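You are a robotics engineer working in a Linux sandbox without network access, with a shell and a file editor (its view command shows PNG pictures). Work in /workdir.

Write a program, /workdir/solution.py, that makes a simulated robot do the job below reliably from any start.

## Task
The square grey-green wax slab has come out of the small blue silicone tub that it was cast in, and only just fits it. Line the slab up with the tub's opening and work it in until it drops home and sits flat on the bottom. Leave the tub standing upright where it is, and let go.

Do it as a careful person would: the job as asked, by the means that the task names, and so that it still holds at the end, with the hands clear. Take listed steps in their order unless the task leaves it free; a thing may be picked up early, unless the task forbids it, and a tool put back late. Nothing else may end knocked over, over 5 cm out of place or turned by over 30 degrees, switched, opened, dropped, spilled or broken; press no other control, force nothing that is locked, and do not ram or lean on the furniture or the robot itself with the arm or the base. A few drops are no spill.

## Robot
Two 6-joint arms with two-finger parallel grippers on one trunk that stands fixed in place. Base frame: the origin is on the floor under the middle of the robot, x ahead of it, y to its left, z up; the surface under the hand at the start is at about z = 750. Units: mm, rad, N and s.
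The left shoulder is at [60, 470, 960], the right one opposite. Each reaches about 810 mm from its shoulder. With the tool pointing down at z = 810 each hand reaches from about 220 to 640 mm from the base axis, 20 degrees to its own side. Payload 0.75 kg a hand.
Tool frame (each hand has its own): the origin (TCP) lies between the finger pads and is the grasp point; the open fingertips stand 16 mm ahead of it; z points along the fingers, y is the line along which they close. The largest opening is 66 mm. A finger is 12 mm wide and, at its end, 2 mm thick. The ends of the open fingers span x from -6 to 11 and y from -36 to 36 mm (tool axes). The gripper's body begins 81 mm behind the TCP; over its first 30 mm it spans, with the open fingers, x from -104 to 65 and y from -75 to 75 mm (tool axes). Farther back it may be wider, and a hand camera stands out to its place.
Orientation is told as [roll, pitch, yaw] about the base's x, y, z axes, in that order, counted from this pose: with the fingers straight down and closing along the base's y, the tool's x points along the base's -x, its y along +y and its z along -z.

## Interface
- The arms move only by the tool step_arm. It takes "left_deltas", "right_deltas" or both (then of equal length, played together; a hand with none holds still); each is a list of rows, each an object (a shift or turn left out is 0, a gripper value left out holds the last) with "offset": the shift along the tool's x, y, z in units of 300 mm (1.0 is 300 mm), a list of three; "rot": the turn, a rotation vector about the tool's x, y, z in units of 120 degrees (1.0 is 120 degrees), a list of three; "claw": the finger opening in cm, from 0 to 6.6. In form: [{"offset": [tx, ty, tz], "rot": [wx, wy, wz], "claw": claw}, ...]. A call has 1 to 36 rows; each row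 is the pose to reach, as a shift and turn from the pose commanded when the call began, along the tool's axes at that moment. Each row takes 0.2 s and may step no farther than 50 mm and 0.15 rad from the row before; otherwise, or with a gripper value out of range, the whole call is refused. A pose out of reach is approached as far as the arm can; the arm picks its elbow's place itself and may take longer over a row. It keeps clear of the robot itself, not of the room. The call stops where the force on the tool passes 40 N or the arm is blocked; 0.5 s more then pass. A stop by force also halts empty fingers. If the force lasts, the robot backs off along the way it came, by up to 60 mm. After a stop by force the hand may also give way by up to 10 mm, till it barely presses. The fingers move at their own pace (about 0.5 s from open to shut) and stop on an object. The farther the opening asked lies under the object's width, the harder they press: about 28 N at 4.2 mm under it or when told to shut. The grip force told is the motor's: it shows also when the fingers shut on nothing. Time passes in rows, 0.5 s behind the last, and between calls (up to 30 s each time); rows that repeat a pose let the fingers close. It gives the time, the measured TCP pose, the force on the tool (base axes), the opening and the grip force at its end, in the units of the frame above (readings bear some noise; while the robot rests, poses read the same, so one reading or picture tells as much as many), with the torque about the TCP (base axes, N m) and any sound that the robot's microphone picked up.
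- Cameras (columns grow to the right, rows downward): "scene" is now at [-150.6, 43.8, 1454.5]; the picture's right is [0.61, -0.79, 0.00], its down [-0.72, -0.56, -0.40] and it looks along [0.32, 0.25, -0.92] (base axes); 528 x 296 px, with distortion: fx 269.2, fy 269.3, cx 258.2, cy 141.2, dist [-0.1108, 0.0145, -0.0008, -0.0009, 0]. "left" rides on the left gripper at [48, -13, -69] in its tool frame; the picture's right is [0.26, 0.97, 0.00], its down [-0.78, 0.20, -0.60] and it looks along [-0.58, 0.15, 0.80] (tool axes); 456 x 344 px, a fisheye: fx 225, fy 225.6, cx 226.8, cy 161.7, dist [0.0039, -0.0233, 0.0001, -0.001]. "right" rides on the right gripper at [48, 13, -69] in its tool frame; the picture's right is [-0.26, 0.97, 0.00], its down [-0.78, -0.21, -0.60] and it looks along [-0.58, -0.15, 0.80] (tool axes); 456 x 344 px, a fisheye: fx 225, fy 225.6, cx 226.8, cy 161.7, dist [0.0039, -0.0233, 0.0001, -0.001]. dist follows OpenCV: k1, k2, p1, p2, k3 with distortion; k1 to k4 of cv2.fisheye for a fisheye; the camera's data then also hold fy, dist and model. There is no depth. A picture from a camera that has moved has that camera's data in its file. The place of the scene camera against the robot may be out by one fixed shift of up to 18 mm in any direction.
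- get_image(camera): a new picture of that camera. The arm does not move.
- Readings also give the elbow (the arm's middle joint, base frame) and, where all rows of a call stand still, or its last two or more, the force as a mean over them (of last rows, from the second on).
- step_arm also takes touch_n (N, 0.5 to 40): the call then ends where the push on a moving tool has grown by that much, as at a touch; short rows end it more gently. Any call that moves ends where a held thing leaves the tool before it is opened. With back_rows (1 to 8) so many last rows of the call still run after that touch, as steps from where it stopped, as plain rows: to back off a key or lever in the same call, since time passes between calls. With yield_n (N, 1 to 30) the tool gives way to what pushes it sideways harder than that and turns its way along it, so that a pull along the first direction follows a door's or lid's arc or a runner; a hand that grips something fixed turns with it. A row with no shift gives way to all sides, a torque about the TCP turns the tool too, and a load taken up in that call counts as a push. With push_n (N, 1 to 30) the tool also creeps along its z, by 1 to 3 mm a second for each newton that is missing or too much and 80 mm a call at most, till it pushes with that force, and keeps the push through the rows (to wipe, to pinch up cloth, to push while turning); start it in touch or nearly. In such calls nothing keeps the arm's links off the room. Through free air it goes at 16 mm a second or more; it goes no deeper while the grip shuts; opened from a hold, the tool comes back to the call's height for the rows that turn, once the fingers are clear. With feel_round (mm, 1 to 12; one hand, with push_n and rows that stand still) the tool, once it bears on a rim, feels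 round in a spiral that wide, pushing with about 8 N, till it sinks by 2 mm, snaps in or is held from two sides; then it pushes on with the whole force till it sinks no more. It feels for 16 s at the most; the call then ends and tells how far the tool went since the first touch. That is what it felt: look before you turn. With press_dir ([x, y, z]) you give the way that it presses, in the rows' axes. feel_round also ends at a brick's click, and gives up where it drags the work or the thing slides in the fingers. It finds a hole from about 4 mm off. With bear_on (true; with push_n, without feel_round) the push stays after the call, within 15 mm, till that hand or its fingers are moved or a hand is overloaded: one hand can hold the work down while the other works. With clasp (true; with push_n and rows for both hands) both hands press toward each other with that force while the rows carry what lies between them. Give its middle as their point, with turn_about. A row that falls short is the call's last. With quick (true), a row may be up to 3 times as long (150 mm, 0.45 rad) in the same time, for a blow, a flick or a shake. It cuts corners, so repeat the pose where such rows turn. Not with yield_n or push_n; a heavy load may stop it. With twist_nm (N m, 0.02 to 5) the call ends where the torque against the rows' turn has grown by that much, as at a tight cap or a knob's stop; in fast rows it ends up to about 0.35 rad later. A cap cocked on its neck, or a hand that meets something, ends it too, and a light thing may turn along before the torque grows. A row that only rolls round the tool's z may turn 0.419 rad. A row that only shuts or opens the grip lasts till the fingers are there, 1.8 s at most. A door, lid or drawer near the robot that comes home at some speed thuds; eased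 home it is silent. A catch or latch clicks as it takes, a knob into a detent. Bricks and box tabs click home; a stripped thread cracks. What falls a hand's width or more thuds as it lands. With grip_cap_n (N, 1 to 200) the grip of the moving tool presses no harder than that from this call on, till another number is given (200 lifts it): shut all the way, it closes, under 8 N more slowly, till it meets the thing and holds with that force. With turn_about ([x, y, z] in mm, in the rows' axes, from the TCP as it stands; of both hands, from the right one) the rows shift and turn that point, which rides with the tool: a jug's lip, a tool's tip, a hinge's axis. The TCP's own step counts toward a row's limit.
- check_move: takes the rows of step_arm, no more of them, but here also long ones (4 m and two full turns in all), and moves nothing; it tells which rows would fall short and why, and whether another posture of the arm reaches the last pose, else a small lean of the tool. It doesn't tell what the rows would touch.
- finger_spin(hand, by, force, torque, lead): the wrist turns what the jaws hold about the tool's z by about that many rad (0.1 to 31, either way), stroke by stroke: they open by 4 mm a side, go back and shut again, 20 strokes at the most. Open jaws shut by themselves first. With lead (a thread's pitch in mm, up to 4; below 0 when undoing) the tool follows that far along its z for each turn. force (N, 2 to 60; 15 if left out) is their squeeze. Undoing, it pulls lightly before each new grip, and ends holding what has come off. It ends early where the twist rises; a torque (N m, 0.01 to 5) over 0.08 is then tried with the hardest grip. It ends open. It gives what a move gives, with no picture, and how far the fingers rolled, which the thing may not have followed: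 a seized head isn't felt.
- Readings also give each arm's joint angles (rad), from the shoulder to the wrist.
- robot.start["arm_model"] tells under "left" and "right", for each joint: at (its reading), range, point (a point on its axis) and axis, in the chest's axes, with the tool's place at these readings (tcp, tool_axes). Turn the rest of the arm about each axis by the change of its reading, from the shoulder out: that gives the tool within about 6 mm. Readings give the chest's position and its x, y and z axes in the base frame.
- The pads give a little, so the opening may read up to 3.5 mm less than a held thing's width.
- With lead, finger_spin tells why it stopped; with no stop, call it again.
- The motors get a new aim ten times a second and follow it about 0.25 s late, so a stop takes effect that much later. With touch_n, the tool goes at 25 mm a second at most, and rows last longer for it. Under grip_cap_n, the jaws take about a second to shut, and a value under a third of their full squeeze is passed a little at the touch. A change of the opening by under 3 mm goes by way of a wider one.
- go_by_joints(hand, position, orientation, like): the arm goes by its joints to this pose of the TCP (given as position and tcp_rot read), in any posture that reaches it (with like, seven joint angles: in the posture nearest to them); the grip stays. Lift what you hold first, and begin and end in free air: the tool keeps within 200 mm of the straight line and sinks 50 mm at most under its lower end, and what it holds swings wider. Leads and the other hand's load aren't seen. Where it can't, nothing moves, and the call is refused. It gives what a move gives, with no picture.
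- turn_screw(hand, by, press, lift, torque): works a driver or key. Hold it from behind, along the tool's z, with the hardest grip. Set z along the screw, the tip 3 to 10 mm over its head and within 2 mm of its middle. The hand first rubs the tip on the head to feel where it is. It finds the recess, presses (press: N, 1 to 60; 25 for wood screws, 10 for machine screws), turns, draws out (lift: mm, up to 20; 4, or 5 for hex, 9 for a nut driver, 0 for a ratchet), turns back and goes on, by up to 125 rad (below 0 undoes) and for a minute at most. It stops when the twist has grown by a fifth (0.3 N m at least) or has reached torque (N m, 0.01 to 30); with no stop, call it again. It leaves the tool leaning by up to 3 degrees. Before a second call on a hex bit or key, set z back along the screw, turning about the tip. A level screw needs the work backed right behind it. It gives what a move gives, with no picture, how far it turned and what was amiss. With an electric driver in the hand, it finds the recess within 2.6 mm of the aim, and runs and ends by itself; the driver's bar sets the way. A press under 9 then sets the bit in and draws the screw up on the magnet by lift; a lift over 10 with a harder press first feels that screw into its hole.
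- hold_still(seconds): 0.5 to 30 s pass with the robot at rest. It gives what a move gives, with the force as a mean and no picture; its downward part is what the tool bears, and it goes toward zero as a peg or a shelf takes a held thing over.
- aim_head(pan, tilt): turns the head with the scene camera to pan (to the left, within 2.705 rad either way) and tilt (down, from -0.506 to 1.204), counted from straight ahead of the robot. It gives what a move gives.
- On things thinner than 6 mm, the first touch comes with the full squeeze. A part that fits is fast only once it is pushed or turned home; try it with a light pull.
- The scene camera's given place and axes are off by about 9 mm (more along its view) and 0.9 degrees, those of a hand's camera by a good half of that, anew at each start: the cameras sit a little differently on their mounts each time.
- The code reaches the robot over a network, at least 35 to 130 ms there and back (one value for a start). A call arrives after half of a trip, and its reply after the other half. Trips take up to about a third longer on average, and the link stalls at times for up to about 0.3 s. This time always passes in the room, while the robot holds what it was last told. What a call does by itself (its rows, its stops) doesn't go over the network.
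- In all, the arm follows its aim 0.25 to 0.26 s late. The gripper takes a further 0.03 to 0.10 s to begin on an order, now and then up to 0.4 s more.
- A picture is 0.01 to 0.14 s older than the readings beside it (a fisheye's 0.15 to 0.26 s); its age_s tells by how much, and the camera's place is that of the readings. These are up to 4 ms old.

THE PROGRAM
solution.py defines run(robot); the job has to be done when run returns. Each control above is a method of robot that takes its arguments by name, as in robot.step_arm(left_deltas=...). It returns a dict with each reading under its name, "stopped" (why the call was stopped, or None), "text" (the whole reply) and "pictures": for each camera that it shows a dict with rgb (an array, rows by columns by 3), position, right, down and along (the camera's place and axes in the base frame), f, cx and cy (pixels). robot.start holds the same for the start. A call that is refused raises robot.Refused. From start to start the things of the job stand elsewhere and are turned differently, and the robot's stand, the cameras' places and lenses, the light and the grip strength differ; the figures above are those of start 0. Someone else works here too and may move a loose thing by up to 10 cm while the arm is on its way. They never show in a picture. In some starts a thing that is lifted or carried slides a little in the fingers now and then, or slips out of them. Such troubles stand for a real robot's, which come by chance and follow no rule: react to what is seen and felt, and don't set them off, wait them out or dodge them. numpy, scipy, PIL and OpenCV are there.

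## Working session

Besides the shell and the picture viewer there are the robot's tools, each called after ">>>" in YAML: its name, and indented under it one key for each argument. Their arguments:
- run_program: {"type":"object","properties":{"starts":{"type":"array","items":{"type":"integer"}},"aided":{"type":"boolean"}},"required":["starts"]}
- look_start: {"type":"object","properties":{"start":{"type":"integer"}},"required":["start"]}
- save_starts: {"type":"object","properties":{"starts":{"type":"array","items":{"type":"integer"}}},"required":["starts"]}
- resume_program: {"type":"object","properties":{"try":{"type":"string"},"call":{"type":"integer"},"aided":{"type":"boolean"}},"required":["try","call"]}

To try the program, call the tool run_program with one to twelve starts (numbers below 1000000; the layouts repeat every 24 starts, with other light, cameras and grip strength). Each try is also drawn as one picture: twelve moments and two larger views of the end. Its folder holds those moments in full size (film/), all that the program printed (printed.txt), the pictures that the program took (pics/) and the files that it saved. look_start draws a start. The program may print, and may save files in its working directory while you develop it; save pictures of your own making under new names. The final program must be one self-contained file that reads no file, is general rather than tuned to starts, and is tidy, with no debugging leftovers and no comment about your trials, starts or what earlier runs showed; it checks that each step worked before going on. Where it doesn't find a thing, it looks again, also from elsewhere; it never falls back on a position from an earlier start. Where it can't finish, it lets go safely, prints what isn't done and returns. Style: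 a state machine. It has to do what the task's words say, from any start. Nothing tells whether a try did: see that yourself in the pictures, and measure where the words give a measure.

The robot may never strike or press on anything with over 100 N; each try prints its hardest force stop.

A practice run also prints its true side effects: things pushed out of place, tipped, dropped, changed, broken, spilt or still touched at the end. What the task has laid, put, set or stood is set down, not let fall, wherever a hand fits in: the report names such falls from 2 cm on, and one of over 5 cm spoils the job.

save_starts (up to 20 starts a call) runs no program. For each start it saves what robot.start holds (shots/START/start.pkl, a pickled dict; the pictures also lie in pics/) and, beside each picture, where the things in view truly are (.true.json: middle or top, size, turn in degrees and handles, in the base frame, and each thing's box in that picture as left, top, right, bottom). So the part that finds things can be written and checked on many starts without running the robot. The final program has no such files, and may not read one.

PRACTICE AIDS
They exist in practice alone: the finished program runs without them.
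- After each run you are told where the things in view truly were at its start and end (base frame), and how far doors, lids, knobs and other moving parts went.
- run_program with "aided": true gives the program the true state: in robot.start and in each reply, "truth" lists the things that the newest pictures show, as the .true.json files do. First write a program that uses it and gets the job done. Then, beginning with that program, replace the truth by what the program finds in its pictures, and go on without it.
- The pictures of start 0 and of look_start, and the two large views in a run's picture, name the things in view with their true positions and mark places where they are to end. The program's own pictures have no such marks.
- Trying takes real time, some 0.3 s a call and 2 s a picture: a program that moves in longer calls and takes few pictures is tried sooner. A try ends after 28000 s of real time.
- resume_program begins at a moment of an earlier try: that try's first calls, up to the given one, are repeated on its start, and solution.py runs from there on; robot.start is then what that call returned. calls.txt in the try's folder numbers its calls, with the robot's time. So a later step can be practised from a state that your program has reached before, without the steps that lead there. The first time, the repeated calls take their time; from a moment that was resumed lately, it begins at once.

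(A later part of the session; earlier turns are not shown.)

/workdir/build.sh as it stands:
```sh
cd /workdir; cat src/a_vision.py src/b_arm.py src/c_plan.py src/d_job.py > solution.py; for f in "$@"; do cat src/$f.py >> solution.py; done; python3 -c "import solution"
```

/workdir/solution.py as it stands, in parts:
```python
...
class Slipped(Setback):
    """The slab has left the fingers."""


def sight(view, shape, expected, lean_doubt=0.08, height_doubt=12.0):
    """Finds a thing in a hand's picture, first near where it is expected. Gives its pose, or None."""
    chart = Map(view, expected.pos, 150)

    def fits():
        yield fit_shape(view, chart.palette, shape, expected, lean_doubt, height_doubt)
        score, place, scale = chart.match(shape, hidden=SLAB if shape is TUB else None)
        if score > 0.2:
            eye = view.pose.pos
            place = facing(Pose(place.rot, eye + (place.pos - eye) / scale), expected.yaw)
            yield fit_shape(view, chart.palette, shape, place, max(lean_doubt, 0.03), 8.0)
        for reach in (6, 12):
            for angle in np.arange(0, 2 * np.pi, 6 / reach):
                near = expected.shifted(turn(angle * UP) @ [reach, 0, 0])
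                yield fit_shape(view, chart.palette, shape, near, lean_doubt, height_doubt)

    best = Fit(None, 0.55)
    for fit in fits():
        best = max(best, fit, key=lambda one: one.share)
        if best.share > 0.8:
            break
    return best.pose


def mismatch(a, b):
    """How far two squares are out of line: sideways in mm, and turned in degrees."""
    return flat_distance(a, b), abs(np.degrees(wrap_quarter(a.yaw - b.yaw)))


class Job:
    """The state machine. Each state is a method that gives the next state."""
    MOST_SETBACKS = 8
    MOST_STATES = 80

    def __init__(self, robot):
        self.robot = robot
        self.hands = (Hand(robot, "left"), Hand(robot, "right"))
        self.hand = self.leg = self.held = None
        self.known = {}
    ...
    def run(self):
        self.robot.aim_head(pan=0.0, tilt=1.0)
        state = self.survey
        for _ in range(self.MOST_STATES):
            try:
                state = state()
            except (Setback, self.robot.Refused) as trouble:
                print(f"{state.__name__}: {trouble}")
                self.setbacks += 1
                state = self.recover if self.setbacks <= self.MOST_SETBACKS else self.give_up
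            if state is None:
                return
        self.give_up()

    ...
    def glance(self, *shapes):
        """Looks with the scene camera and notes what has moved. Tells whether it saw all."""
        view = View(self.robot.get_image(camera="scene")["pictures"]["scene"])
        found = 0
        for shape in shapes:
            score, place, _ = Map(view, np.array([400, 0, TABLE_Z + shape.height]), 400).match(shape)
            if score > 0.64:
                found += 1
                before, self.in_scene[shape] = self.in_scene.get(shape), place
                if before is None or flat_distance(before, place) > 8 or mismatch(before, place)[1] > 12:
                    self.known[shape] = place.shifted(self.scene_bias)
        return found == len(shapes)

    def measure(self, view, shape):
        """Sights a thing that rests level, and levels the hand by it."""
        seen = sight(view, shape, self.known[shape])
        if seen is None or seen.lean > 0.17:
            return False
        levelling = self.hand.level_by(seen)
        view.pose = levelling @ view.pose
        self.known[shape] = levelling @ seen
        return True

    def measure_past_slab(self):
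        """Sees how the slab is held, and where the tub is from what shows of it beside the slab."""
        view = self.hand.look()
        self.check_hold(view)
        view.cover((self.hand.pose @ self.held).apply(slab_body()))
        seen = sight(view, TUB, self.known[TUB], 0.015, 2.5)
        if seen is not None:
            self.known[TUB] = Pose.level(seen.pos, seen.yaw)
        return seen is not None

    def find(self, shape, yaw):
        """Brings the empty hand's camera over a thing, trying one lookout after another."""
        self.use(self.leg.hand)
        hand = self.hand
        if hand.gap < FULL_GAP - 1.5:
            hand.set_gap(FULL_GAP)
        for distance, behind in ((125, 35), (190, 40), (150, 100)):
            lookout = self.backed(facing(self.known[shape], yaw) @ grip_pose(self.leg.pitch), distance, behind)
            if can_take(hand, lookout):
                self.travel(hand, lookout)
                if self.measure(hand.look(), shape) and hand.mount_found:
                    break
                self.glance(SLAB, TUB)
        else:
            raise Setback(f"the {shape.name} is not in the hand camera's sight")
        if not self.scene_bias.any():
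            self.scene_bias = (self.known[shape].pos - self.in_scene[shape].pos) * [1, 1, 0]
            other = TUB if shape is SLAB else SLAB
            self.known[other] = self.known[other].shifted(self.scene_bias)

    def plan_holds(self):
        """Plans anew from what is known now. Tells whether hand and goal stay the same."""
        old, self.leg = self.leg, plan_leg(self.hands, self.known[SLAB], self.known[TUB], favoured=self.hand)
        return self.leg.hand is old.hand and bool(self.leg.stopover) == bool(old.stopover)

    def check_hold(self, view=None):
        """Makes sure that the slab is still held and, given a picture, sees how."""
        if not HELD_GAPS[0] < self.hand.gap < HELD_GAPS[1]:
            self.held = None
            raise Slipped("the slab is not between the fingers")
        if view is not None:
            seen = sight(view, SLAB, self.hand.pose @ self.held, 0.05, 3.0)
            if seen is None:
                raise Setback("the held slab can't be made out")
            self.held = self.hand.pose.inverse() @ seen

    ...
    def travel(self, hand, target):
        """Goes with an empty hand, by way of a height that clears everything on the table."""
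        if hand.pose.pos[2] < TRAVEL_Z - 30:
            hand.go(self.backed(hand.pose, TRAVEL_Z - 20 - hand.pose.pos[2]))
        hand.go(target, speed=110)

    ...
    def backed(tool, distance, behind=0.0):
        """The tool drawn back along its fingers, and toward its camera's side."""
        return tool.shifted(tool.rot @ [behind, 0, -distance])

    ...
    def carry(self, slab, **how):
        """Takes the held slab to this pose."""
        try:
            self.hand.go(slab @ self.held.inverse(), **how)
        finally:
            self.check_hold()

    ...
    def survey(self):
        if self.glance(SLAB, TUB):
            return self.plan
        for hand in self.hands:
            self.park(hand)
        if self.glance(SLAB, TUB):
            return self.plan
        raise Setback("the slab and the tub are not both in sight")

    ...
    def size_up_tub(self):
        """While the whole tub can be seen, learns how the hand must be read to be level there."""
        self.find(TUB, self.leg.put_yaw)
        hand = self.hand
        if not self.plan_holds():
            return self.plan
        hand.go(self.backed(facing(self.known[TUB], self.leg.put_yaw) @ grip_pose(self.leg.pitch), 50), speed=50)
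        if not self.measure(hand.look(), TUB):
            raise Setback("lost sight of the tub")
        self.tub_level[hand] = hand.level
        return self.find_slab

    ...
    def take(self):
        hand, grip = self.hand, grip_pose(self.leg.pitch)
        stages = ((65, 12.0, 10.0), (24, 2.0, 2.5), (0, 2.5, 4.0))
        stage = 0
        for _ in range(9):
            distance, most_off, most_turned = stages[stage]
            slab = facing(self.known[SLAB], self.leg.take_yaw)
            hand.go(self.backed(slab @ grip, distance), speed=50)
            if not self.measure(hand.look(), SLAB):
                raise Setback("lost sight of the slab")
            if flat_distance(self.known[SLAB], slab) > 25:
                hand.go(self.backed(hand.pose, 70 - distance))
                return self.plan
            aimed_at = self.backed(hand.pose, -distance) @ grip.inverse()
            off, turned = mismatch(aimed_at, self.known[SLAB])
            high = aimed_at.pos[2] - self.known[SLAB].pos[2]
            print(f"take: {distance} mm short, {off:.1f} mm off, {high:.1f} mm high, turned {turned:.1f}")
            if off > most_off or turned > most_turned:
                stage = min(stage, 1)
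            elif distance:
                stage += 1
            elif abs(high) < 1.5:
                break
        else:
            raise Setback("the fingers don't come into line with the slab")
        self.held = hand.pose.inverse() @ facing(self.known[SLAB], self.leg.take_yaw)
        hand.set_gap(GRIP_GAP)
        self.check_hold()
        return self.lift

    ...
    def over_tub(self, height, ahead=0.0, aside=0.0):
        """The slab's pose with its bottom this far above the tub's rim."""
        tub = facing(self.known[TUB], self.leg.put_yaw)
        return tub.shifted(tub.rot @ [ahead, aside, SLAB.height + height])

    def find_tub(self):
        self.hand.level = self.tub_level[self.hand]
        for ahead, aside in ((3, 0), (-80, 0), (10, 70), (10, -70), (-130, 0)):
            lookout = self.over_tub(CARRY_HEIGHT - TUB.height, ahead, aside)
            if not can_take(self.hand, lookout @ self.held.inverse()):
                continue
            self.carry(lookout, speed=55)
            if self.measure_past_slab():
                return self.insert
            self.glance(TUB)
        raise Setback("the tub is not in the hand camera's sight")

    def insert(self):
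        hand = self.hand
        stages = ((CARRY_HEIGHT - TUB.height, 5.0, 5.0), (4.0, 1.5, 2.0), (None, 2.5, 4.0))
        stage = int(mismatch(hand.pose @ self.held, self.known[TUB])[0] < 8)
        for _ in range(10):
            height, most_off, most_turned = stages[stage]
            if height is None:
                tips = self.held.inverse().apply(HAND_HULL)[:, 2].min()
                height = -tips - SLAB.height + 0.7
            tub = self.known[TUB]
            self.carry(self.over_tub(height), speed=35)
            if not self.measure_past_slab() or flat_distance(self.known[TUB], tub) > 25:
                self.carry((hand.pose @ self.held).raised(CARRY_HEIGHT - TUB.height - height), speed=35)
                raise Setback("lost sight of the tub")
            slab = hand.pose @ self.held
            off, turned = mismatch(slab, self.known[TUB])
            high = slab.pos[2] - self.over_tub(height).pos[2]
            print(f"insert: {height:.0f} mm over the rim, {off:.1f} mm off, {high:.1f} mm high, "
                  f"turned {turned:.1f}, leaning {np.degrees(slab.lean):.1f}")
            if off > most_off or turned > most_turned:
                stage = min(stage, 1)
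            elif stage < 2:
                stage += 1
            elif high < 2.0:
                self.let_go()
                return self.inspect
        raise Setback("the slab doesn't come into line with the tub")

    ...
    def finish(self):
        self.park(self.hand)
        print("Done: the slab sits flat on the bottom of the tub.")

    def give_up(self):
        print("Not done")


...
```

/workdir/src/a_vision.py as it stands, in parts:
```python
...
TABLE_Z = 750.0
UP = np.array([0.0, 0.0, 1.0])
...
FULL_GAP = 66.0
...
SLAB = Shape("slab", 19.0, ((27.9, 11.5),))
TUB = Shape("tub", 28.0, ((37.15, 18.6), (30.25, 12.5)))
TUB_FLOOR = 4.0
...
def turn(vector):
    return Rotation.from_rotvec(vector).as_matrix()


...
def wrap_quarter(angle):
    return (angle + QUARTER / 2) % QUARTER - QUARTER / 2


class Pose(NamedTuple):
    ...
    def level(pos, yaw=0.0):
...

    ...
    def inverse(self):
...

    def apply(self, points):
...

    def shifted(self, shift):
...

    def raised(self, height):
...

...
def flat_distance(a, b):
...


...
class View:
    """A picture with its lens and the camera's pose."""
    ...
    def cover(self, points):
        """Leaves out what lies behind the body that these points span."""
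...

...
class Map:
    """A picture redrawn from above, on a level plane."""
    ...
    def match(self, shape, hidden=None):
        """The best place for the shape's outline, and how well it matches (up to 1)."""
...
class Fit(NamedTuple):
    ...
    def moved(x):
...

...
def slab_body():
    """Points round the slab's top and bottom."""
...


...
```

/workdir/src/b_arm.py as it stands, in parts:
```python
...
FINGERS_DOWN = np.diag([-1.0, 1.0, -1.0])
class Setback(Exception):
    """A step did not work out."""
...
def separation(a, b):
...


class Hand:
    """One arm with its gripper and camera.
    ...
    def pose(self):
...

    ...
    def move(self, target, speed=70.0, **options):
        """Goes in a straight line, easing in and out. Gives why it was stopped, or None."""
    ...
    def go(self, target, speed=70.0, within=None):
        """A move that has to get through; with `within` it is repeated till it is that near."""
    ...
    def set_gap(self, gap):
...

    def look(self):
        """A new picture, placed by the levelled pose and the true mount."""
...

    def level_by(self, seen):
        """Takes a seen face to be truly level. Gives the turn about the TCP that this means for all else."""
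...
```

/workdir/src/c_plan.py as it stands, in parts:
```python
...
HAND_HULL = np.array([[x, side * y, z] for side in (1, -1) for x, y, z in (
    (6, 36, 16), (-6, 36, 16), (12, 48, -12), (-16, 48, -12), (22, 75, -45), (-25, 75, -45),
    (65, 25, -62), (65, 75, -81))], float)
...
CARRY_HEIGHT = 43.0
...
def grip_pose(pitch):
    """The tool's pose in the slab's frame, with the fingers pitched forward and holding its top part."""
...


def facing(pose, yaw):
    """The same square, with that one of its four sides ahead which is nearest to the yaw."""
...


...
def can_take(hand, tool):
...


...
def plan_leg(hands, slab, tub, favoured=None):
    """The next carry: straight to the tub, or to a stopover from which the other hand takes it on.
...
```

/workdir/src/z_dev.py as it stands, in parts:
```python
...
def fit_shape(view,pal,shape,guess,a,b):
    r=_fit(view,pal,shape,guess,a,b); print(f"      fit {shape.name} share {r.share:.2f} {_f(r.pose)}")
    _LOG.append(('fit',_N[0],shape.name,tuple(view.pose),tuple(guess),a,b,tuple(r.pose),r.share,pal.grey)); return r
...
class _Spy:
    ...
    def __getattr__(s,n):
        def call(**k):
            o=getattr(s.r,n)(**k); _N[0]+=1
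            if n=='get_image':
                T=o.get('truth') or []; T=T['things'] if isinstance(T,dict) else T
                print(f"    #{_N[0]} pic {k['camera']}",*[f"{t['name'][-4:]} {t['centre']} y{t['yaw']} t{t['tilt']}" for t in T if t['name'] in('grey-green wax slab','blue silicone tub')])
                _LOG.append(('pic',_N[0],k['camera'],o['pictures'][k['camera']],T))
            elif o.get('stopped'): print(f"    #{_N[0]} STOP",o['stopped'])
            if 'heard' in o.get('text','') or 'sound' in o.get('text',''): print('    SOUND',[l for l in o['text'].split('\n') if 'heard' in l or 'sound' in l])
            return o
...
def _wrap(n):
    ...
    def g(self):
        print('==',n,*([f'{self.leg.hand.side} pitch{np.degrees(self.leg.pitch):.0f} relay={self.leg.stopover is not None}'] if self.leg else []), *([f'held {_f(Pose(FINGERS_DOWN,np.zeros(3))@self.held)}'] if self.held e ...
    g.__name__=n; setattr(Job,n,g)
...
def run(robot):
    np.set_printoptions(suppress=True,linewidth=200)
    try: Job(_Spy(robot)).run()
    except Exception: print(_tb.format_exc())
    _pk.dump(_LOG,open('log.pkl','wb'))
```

View /workdir/m.png

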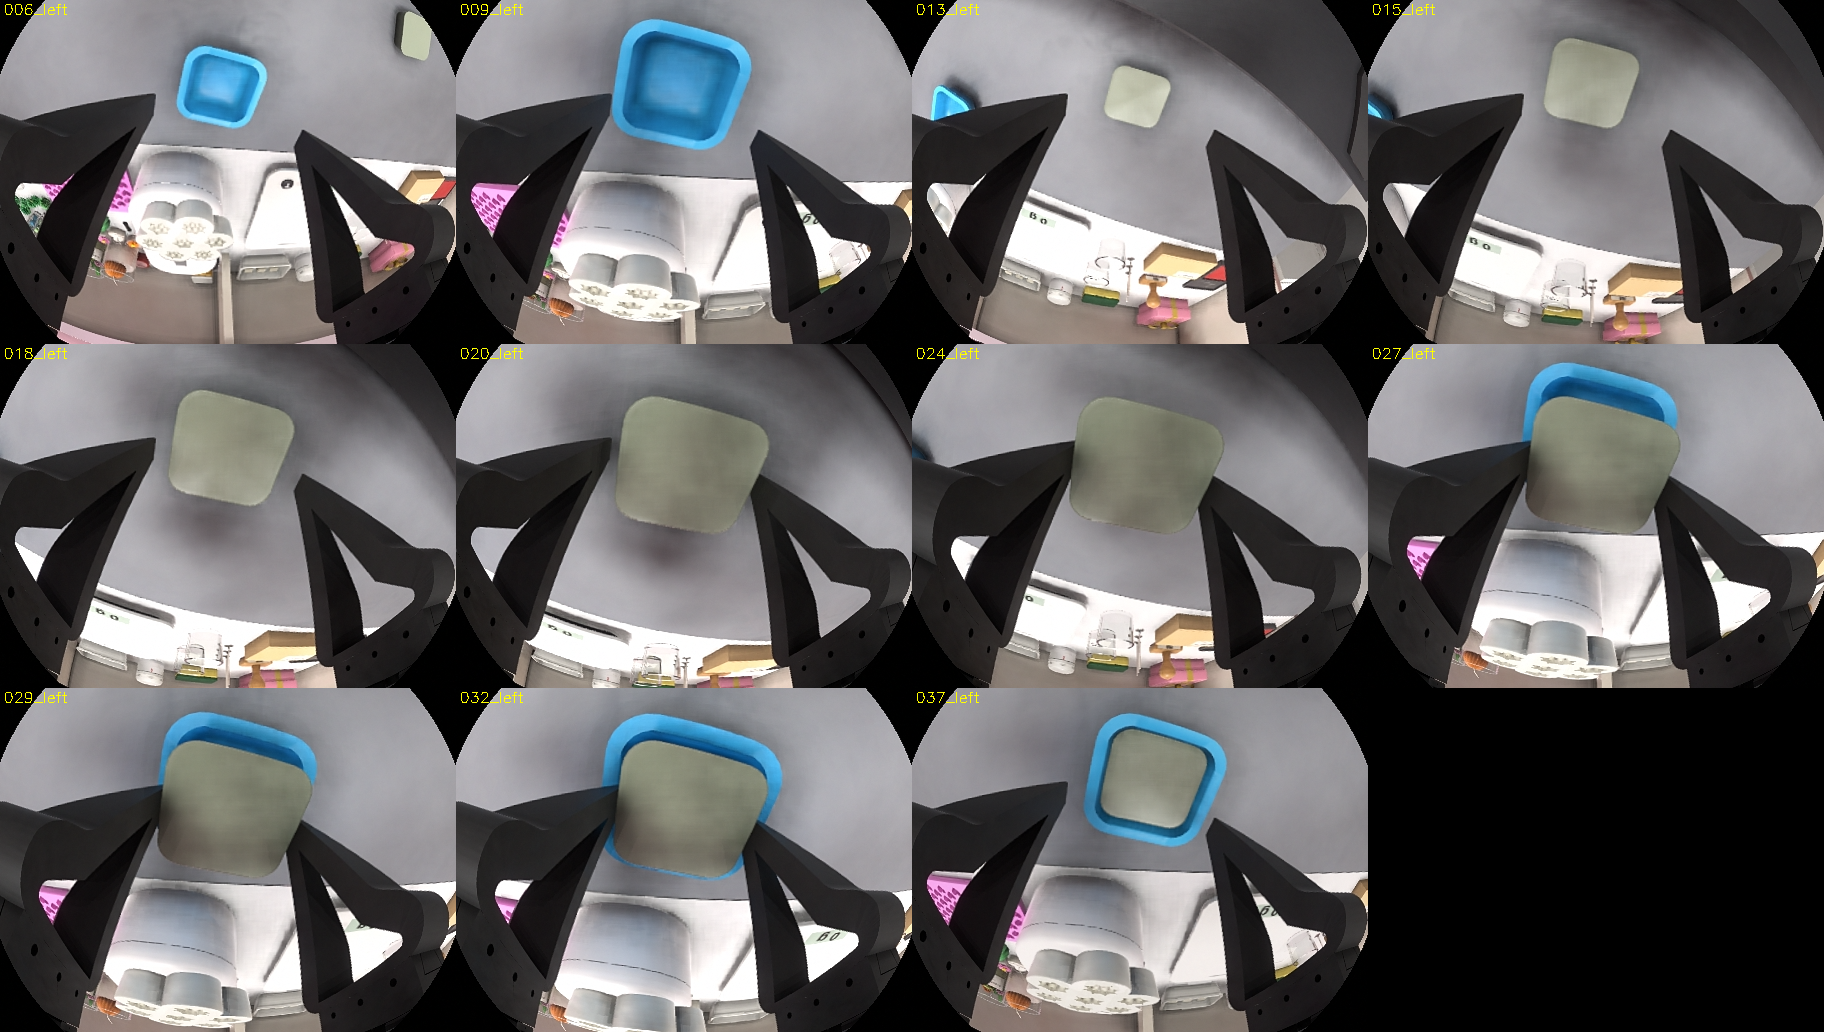

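```bash
cd /workdir && cat > src/d_job.py <<'EOF'


# ---------------------------------------------------------------- the job

HELD_GAPS = (49.0, 58.0)
GRIP_GAP = 44.0
RELEASE_GAP = 59.5
TIPS_OVER_RIM = 1.8
TRAVEL_Z = 905.0
SEAT = TUB_FLOOR + SLAB.height - TUB.height


class Slipped(Setback):
    """The slab has left the fingers."""


def sight(view, shape, expected, lean_doubt=0.08, height_doubt=12.0):
    """Finds a thing in a hand's picture, first near where it is expected. Gives its pose, or None."""
    chart = Map(view, expected.pos, 150)

    def fits():
        yield fit_shape(view, chart.palette, shape, expected, lean_doubt, height_doubt)
        score, place, scale = chart.match(shape, hidden=SLAB if shape is TUB else None)
        if score > 0.2:
            eye = view.pose.pos
            place = facing(Pose(place.rot, eye + (place.pos - eye) / scale), expected.yaw)
            yield fit_shape(view, chart.palette, shape, place, max(lean_doubt, 0.03), 8.0)
        for reach in (6, 12):
            for angle in np.arange(0, 2 * np.pi, 6 / reach):
                near = expected.shifted(turn(angle * UP) @ [reach, 0, 0])
                yield fit_shape(view, chart.palette, shape, near, lean_doubt, height_doubt)

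    best = Fit(None, 0.55)
    for fit in fits():
        best = max(best, fit, key=lambda one: one.share)
        if best.share > 0.7:
            break
    return best.pose


def mismatch(a, b):
    """How far two squares are out of line: sideways in mm, and turned in degrees."""
    return flat_distance(a, b), abs(np.degrees(wrap_quarter(a.yaw - b.yaw)))


class Job:
    """The state machine. Each state is a method that gives the next state."""
    MOST_SETBACKS = 8
    MOST_STATES = 80

    def __init__(self, robot):
        self.robot = robot
        self.hands = (Hand(robot, "left"), Hand(robot, "right"))
        self.hand = self.leg = self.held = None
        self.known = {}
        self.in_scene = {}
        self.tub_level = {}
        self.scene_bias = np.zeros(3)
        self.setbacks = 0

    def run(self):
        self.robot.aim_head(pan=0.0, tilt=1.0)
        state = self.survey
        for _ in range(self.MOST_STATES):
            try:
                state = state()
            except (Setback, self.robot.Refused) as trouble:
                print(f"{state.__name__}: {trouble}")
                self.setbacks += 1
                state = self.recover if self.setbacks <= self.MOST_SETBACKS else self.give_up
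            if state is None:
                return
        self.give_up()

    # ---- looking

    def glance(self, *shapes):
        """Looks with the scene camera and notes what has moved. Tells whether it saw all."""
        view = View(self.robot.get_image(camera="scene")["pictures"]["scene"])
        found = 0
        for shape in shapes:
            score, place, _ = Map(view, np.array([400, 0, TABLE_Z + shape.height]), 400).match(shape)
            if score > 0.64:
                found += 1
                before, self.in_scene[shape] = self.in_scene.get(shape), place
                if before is None or flat_distance(before, place) > 8 or mismatch(before, place)[1] > 12:
                    self.known[shape] = place.shifted(self.scene_bias)
        return found == len(shapes)

    def measure(self, view, shape):
        """Sights a thing that rests level, and levels the hand by it."""
        seen = sight(view, shape, self.known[shape])
        if seen is None or seen.lean > 0.17:
            return False
        levelling = self.hand.level_by(seen)
        view.pose = levelling @ view.pose
        self.known[shape] = levelling @ seen
        return True

    def measure_past_slab(self):
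        """Sees how the slab is held, and where the tub is from what shows of it beside the slab."""
        view = self.hand.look()
        self.check_hold(view)
        view.cover((self.hand.pose @ self.held).apply(slab_body()))
        seen = sight(view, TUB, self.known[TUB], 0.015, 2.5)
        if seen is not None:
            self.known[TUB] = Pose.level(seen.pos, seen.yaw)
        return seen is not None

    def find(self, shape, yaw):
        """Brings the empty hand's camera over a thing, trying one lookout after another."""
        self.use(self.leg.hand)
        hand = self.hand
        if hand.gap < FULL_GAP - 1.5:
            hand.set_gap(FULL_GAP)
        for distance, behind in ((125, 35), (190, 40), (150, 100)):
            lookout = self.backed(facing(self.known[shape], yaw) @ grip_pose(self.leg.pitch), distance, behind)
            if can_take(hand, lookout):
                self.travel(hand, lookout)
                if self.measure(hand.look(), shape) and hand.mount_found:
                    break
                self.glance(SLAB, TUB)
        else:
            raise Setback(f"the {shape.name} is not in the hand camera's sight")
        if not self.scene_bias.any():
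            self.scene_bias = (self.known[shape].pos - self.in_scene[shape].pos) * [1, 1, 0]
            other = TUB if shape is SLAB else SLAB
            self.known[other] = self.known[other].shifted(self.scene_bias)

    def plan_holds(self):
        """Plans anew from what is known now. Tells whether hand and goal stay the same."""
        old, self.leg = self.leg, plan_leg(self.hands, self.known[SLAB], self.known[TUB], favoured=self.hand)
        return self.leg.hand is old.hand and bool(self.leg.stopover) == bool(old.stopover)

    def check_hold(self, view=None):
        """Makes sure that the slab is still held and, given a picture, sees how."""
        if not HELD_GAPS[0] < self.hand.gap < HELD_GAPS[1]:
            self.held = None
            raise Slipped("the slab is not between the fingers")
        if view is not None:
            seen = sight(view, SLAB, self.hand.pose @ self.held, 0.05, 3.0)
            if seen is None:
                raise Setback("the held slab can't be made out")
            self.held = self.hand.pose.inverse() @ seen

    # ---- moving

    def travel(self, hand, target):
        """Goes with an empty hand, by way of a height that clears everything on the table."""
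        if hand.pose.pos[2] < TRAVEL_Z - 30:
            hand.go(self.backed(hand.pose, TRAVEL_Z - 20 - hand.pose.pos[2]))
        hand.go(target, speed=110)

    @staticmethod
    def backed(tool, distance, behind=0.0):
        """The tool drawn back along its fingers, and toward its camera's side."""
        return tool.shifted(tool.rot @ [behind, 0, -distance])

    def park(self, hand):
        home = Pose(FINGERS_DOWN, np.array([300.0, 0.72 * hand.linkage.shoulder[1], 950.0]))
        if separation(hand.pose, home)[0] > 40:
            self.travel(hand, home)

    def use(self, hand):
        self.park(self.hands[hand is self.hands[0]])
        self.hand = hand

    def carry(self, slab, **how):
        """Takes the held slab to this pose."""
        try:
            self.hand.go(slab @ self.held.inverse(), **how)
        finally:
            self.check_hold()

    # ---- states

    def survey(self):
        if self.glance(SLAB, TUB):
            return self.plan
        for hand in self.hands:
            self.park(hand)
        if self.glance(SLAB, TUB):
            return self.plan
        raise Setback("the slab and the tub are not both in sight")

    def plan(self):
        self.leg = plan_leg(self.hands, self.known[SLAB], self.known[TUB], favoured=self.leg and self.leg.hand)
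        return self.find_slab if self.leg.stopover or self.leg.hand in self.tub_level else self.size_up_tub

    def size_up_tub(self):
        """While the whole tub can be seen, learns how the hand must be read to be level there."""
        self.find(TUB, self.leg.put_yaw)
        hand = self.hand
        if not self.plan_holds():
            return self.plan
        hand.go(self.backed(facing(self.known[TUB], self.leg.put_yaw) @ grip_pose(self.leg.pitch), 50), speed=50)
        if not self.measure(hand.look(), TUB):
            raise Setback("lost sight of the tub")
        self.tub_level[hand] = hand.level
        return self.find_slab

    def find_slab(self):
        self.find(SLAB, self.leg.take_yaw)
        return self.take if self.plan_holds() else self.plan

    def take(self):
        hand, grip = self.hand, grip_pose(self.leg.pitch)
        stages = ((65, 12.0, 10.0), (24, 2.0, 2.5), (0, 2.5, 4.0))
        stage = 0
        for _ in range(9):
            distance, most_off, most_turned = stages[stage]
            slab = facing(self.known[SLAB], self.leg.take_yaw)
            hand.go(self.backed(slab @ grip, distance), speed=50)
            if not self.measure(hand.look(), SLAB):
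                raise Setback("lost sight of the slab")
            if flat_distance(self.known[SLAB], slab) > 25:
                hand.go(self.backed(hand.pose, 70 - distance))
                return self.plan
            aimed_at = self.backed(hand.pose, -distance) @ grip.inverse()
            off, turned = mismatch(aimed_at, self.known[SLAB])
            high = aimed_at.pos[2] - self.known[SLAB].pos[2]
            trace(f"take: {distance} mm short, {off:.1f} mm off, {high:.1f} mm high, turned {turned:.1f}")
            if off > most_off or turned > most_turned:
                stage = min(stage, 1)
            elif distance:
                stage += 1
            elif abs(high) < 1.5:
                break
        else:
            raise Setback("the fingers don't come into line with the slab")
        self.held = hand.pose.inverse() @ facing(self.known[SLAB], self.leg.take_yaw)
        hand.set_gap(GRIP_GAP)
        self.check_hold()
        return self.lift

    def lift(self):
        self.carry((self.hand.pose @ self.held).raised(CARRY_HEIGHT), speed=45)
        self.check_hold(self.hand.look())
        return self.set_down if self.leg.stopover else self.find_tub

    def set_down(self):
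        spot = facing(self.leg.stopover, self.leg.put_yaw)
        self.carry(spot.raised(CARRY_HEIGHT), speed=55)
        self.check_hold(self.hand.look())
        self.carry(spot.raised(12), speed=40)
        self.hand.move(spot.raised(-10) @ self.held.inverse(), speed=15, touch_n=6)
        self.known[SLAB] = Pose.level(spot.pos, spot.yaw)
        self.held = None
        self.hand.set_gap(FULL_GAP)
        self.hand.go(self.backed(self.hand.pose, 70))
        self.measure(self.hand.look(), SLAB)
        self.leg = None
        return self.plan

    def over_tub(self, height, ahead=0.0, aside=0.0):
        """The slab's pose with its bottom this far above the tub's rim."""
        tub = facing(self.known[TUB], self.leg.put_yaw)
        return tub.shifted(tub.rot @ [ahead, aside, SLAB.height + height])

    def find_tub(self):
        self.hand.level = self.tub_level[self.hand]
        for ahead, aside in ((3, 0), (-80, 0), (10, 70), (10, -70), (-130, 0)):
            lookout = self.over_tub(CARRY_HEIGHT - TUB.height, ahead, aside)
            if not can_take(self.hand, lookout @ self.held.inverse()):
                continue
            self.carry(lookout, speed=55)
            if self.measure_past_slab():
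                return self.insert
            self.glance(TUB)
        raise Setback("the tub is not in the hand camera's sight")

    def insert(self):
        hand = self.hand
        stages = ((CARRY_HEIGHT - TUB.height, 5.0, 5.0), (4.0, 1.5, 2.0), (None, 2.5, 4.0))
        stage = int(mismatch(hand.pose @ self.held, self.known[TUB])[0] < 8)
        for _ in range(10):
            height, most_off, most_turned = stages[stage]
            if height is None:
                tips = self.held.inverse().apply(HAND_HULL)[:, 2].min()
                height = -tips - SLAB.height + TIPS_OVER_RIM
            tub = self.known[TUB]
            self.carry(self.over_tub(height), speed=35)
            if not self.measure_past_slab() or flat_distance(self.known[TUB], tub) > 25:
                self.carry((hand.pose @ self.held).raised(CARRY_HEIGHT - TUB.height - height), speed=35)
                raise Setback("lost sight of the tub")
            slab = hand.pose @ self.held
            off, turned = mismatch(slab, self.known[TUB])
            high = slab.pos[2] - self.over_tub(height).pos[2]
            trace(f"insert: {height:.0f} mm over the rim, {off:.1f} mm off, {high:.1f} mm high, "
                  f"turned {turned:.1f}, leaning {np.degrees(slab.lean):.1f}")
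            if off > most_off or turned > most_turned:
                stage = min(stage, 1)
            elif stage < 2:
                stage += 1
            elif high < 1.5:
                self.held = None
                hand.set_gap(RELEASE_GAP)
                return self.inspect
        raise Setback("the slab doesn't come into line with the tub")

    def inspect(self):
        hand = self.hand
        hand.go(hand.pose.raised(25), speed=35)
        hand.set_gap(FULL_GAP)
        tub = facing(self.known[TUB], self.leg.put_yaw)
        hand.go(self.backed(tub @ grip_pose(self.leg.pitch), 50))
        view = hand.look()
        self.measure(view, TUB)
        tub = self.known[TUB]
        slab = sight(view, SLAB, tub.raised(SEAT))
        if slab:
            print("inspect", (tub.inverse() @ slab).pos.round(1), np.degrees(slab.lean).round(1), np.round(mismatch(slab, tub), 1))
        return self.finish

    def recover(self):
        if self.held is not None:
            return self.find_tub
        if self.hand:
            self.hand.go(self.backed(self.hand.pose, 50))
            self.hand.set_gap(FULL_GAP)
            self.hand.look()
        return self.survey

    def finish(self):
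        self.park(self.hand)
        print("Done: the slab sits flat on the bottom of the tub.")

    def give_up(self):
        print("Not done")


def run(robot):
    Job(robot).run()
EOF
python3 - <<'EOF'
p='/workdir/src/z_dev.py'; s=open(p).read()
s=s.replace("_LOG=[]\n","_LOG=[]\n_TXT=[]\n_print=print\ndef trace(*a): _TXT.append(' '.join(map(str,a)))\ndef print(*a): _print(*a); trace('>>',*a)\n")
for k in ('print(f"      fit','print(f"    #',"print('    SOUND'","print('=='"):
    s=s.replace(k,k.replace('print','trace'))
s=s.replace("    _pk.dump(","    open('dev.txt','w').write('\\n'.join(_TXT)+'\\n')\n    _pk.dump(")
open(p,'w').write(s)
EOF
sh build.sh z_dev && python3 -c "import solution"
```

```text
(no output)
```

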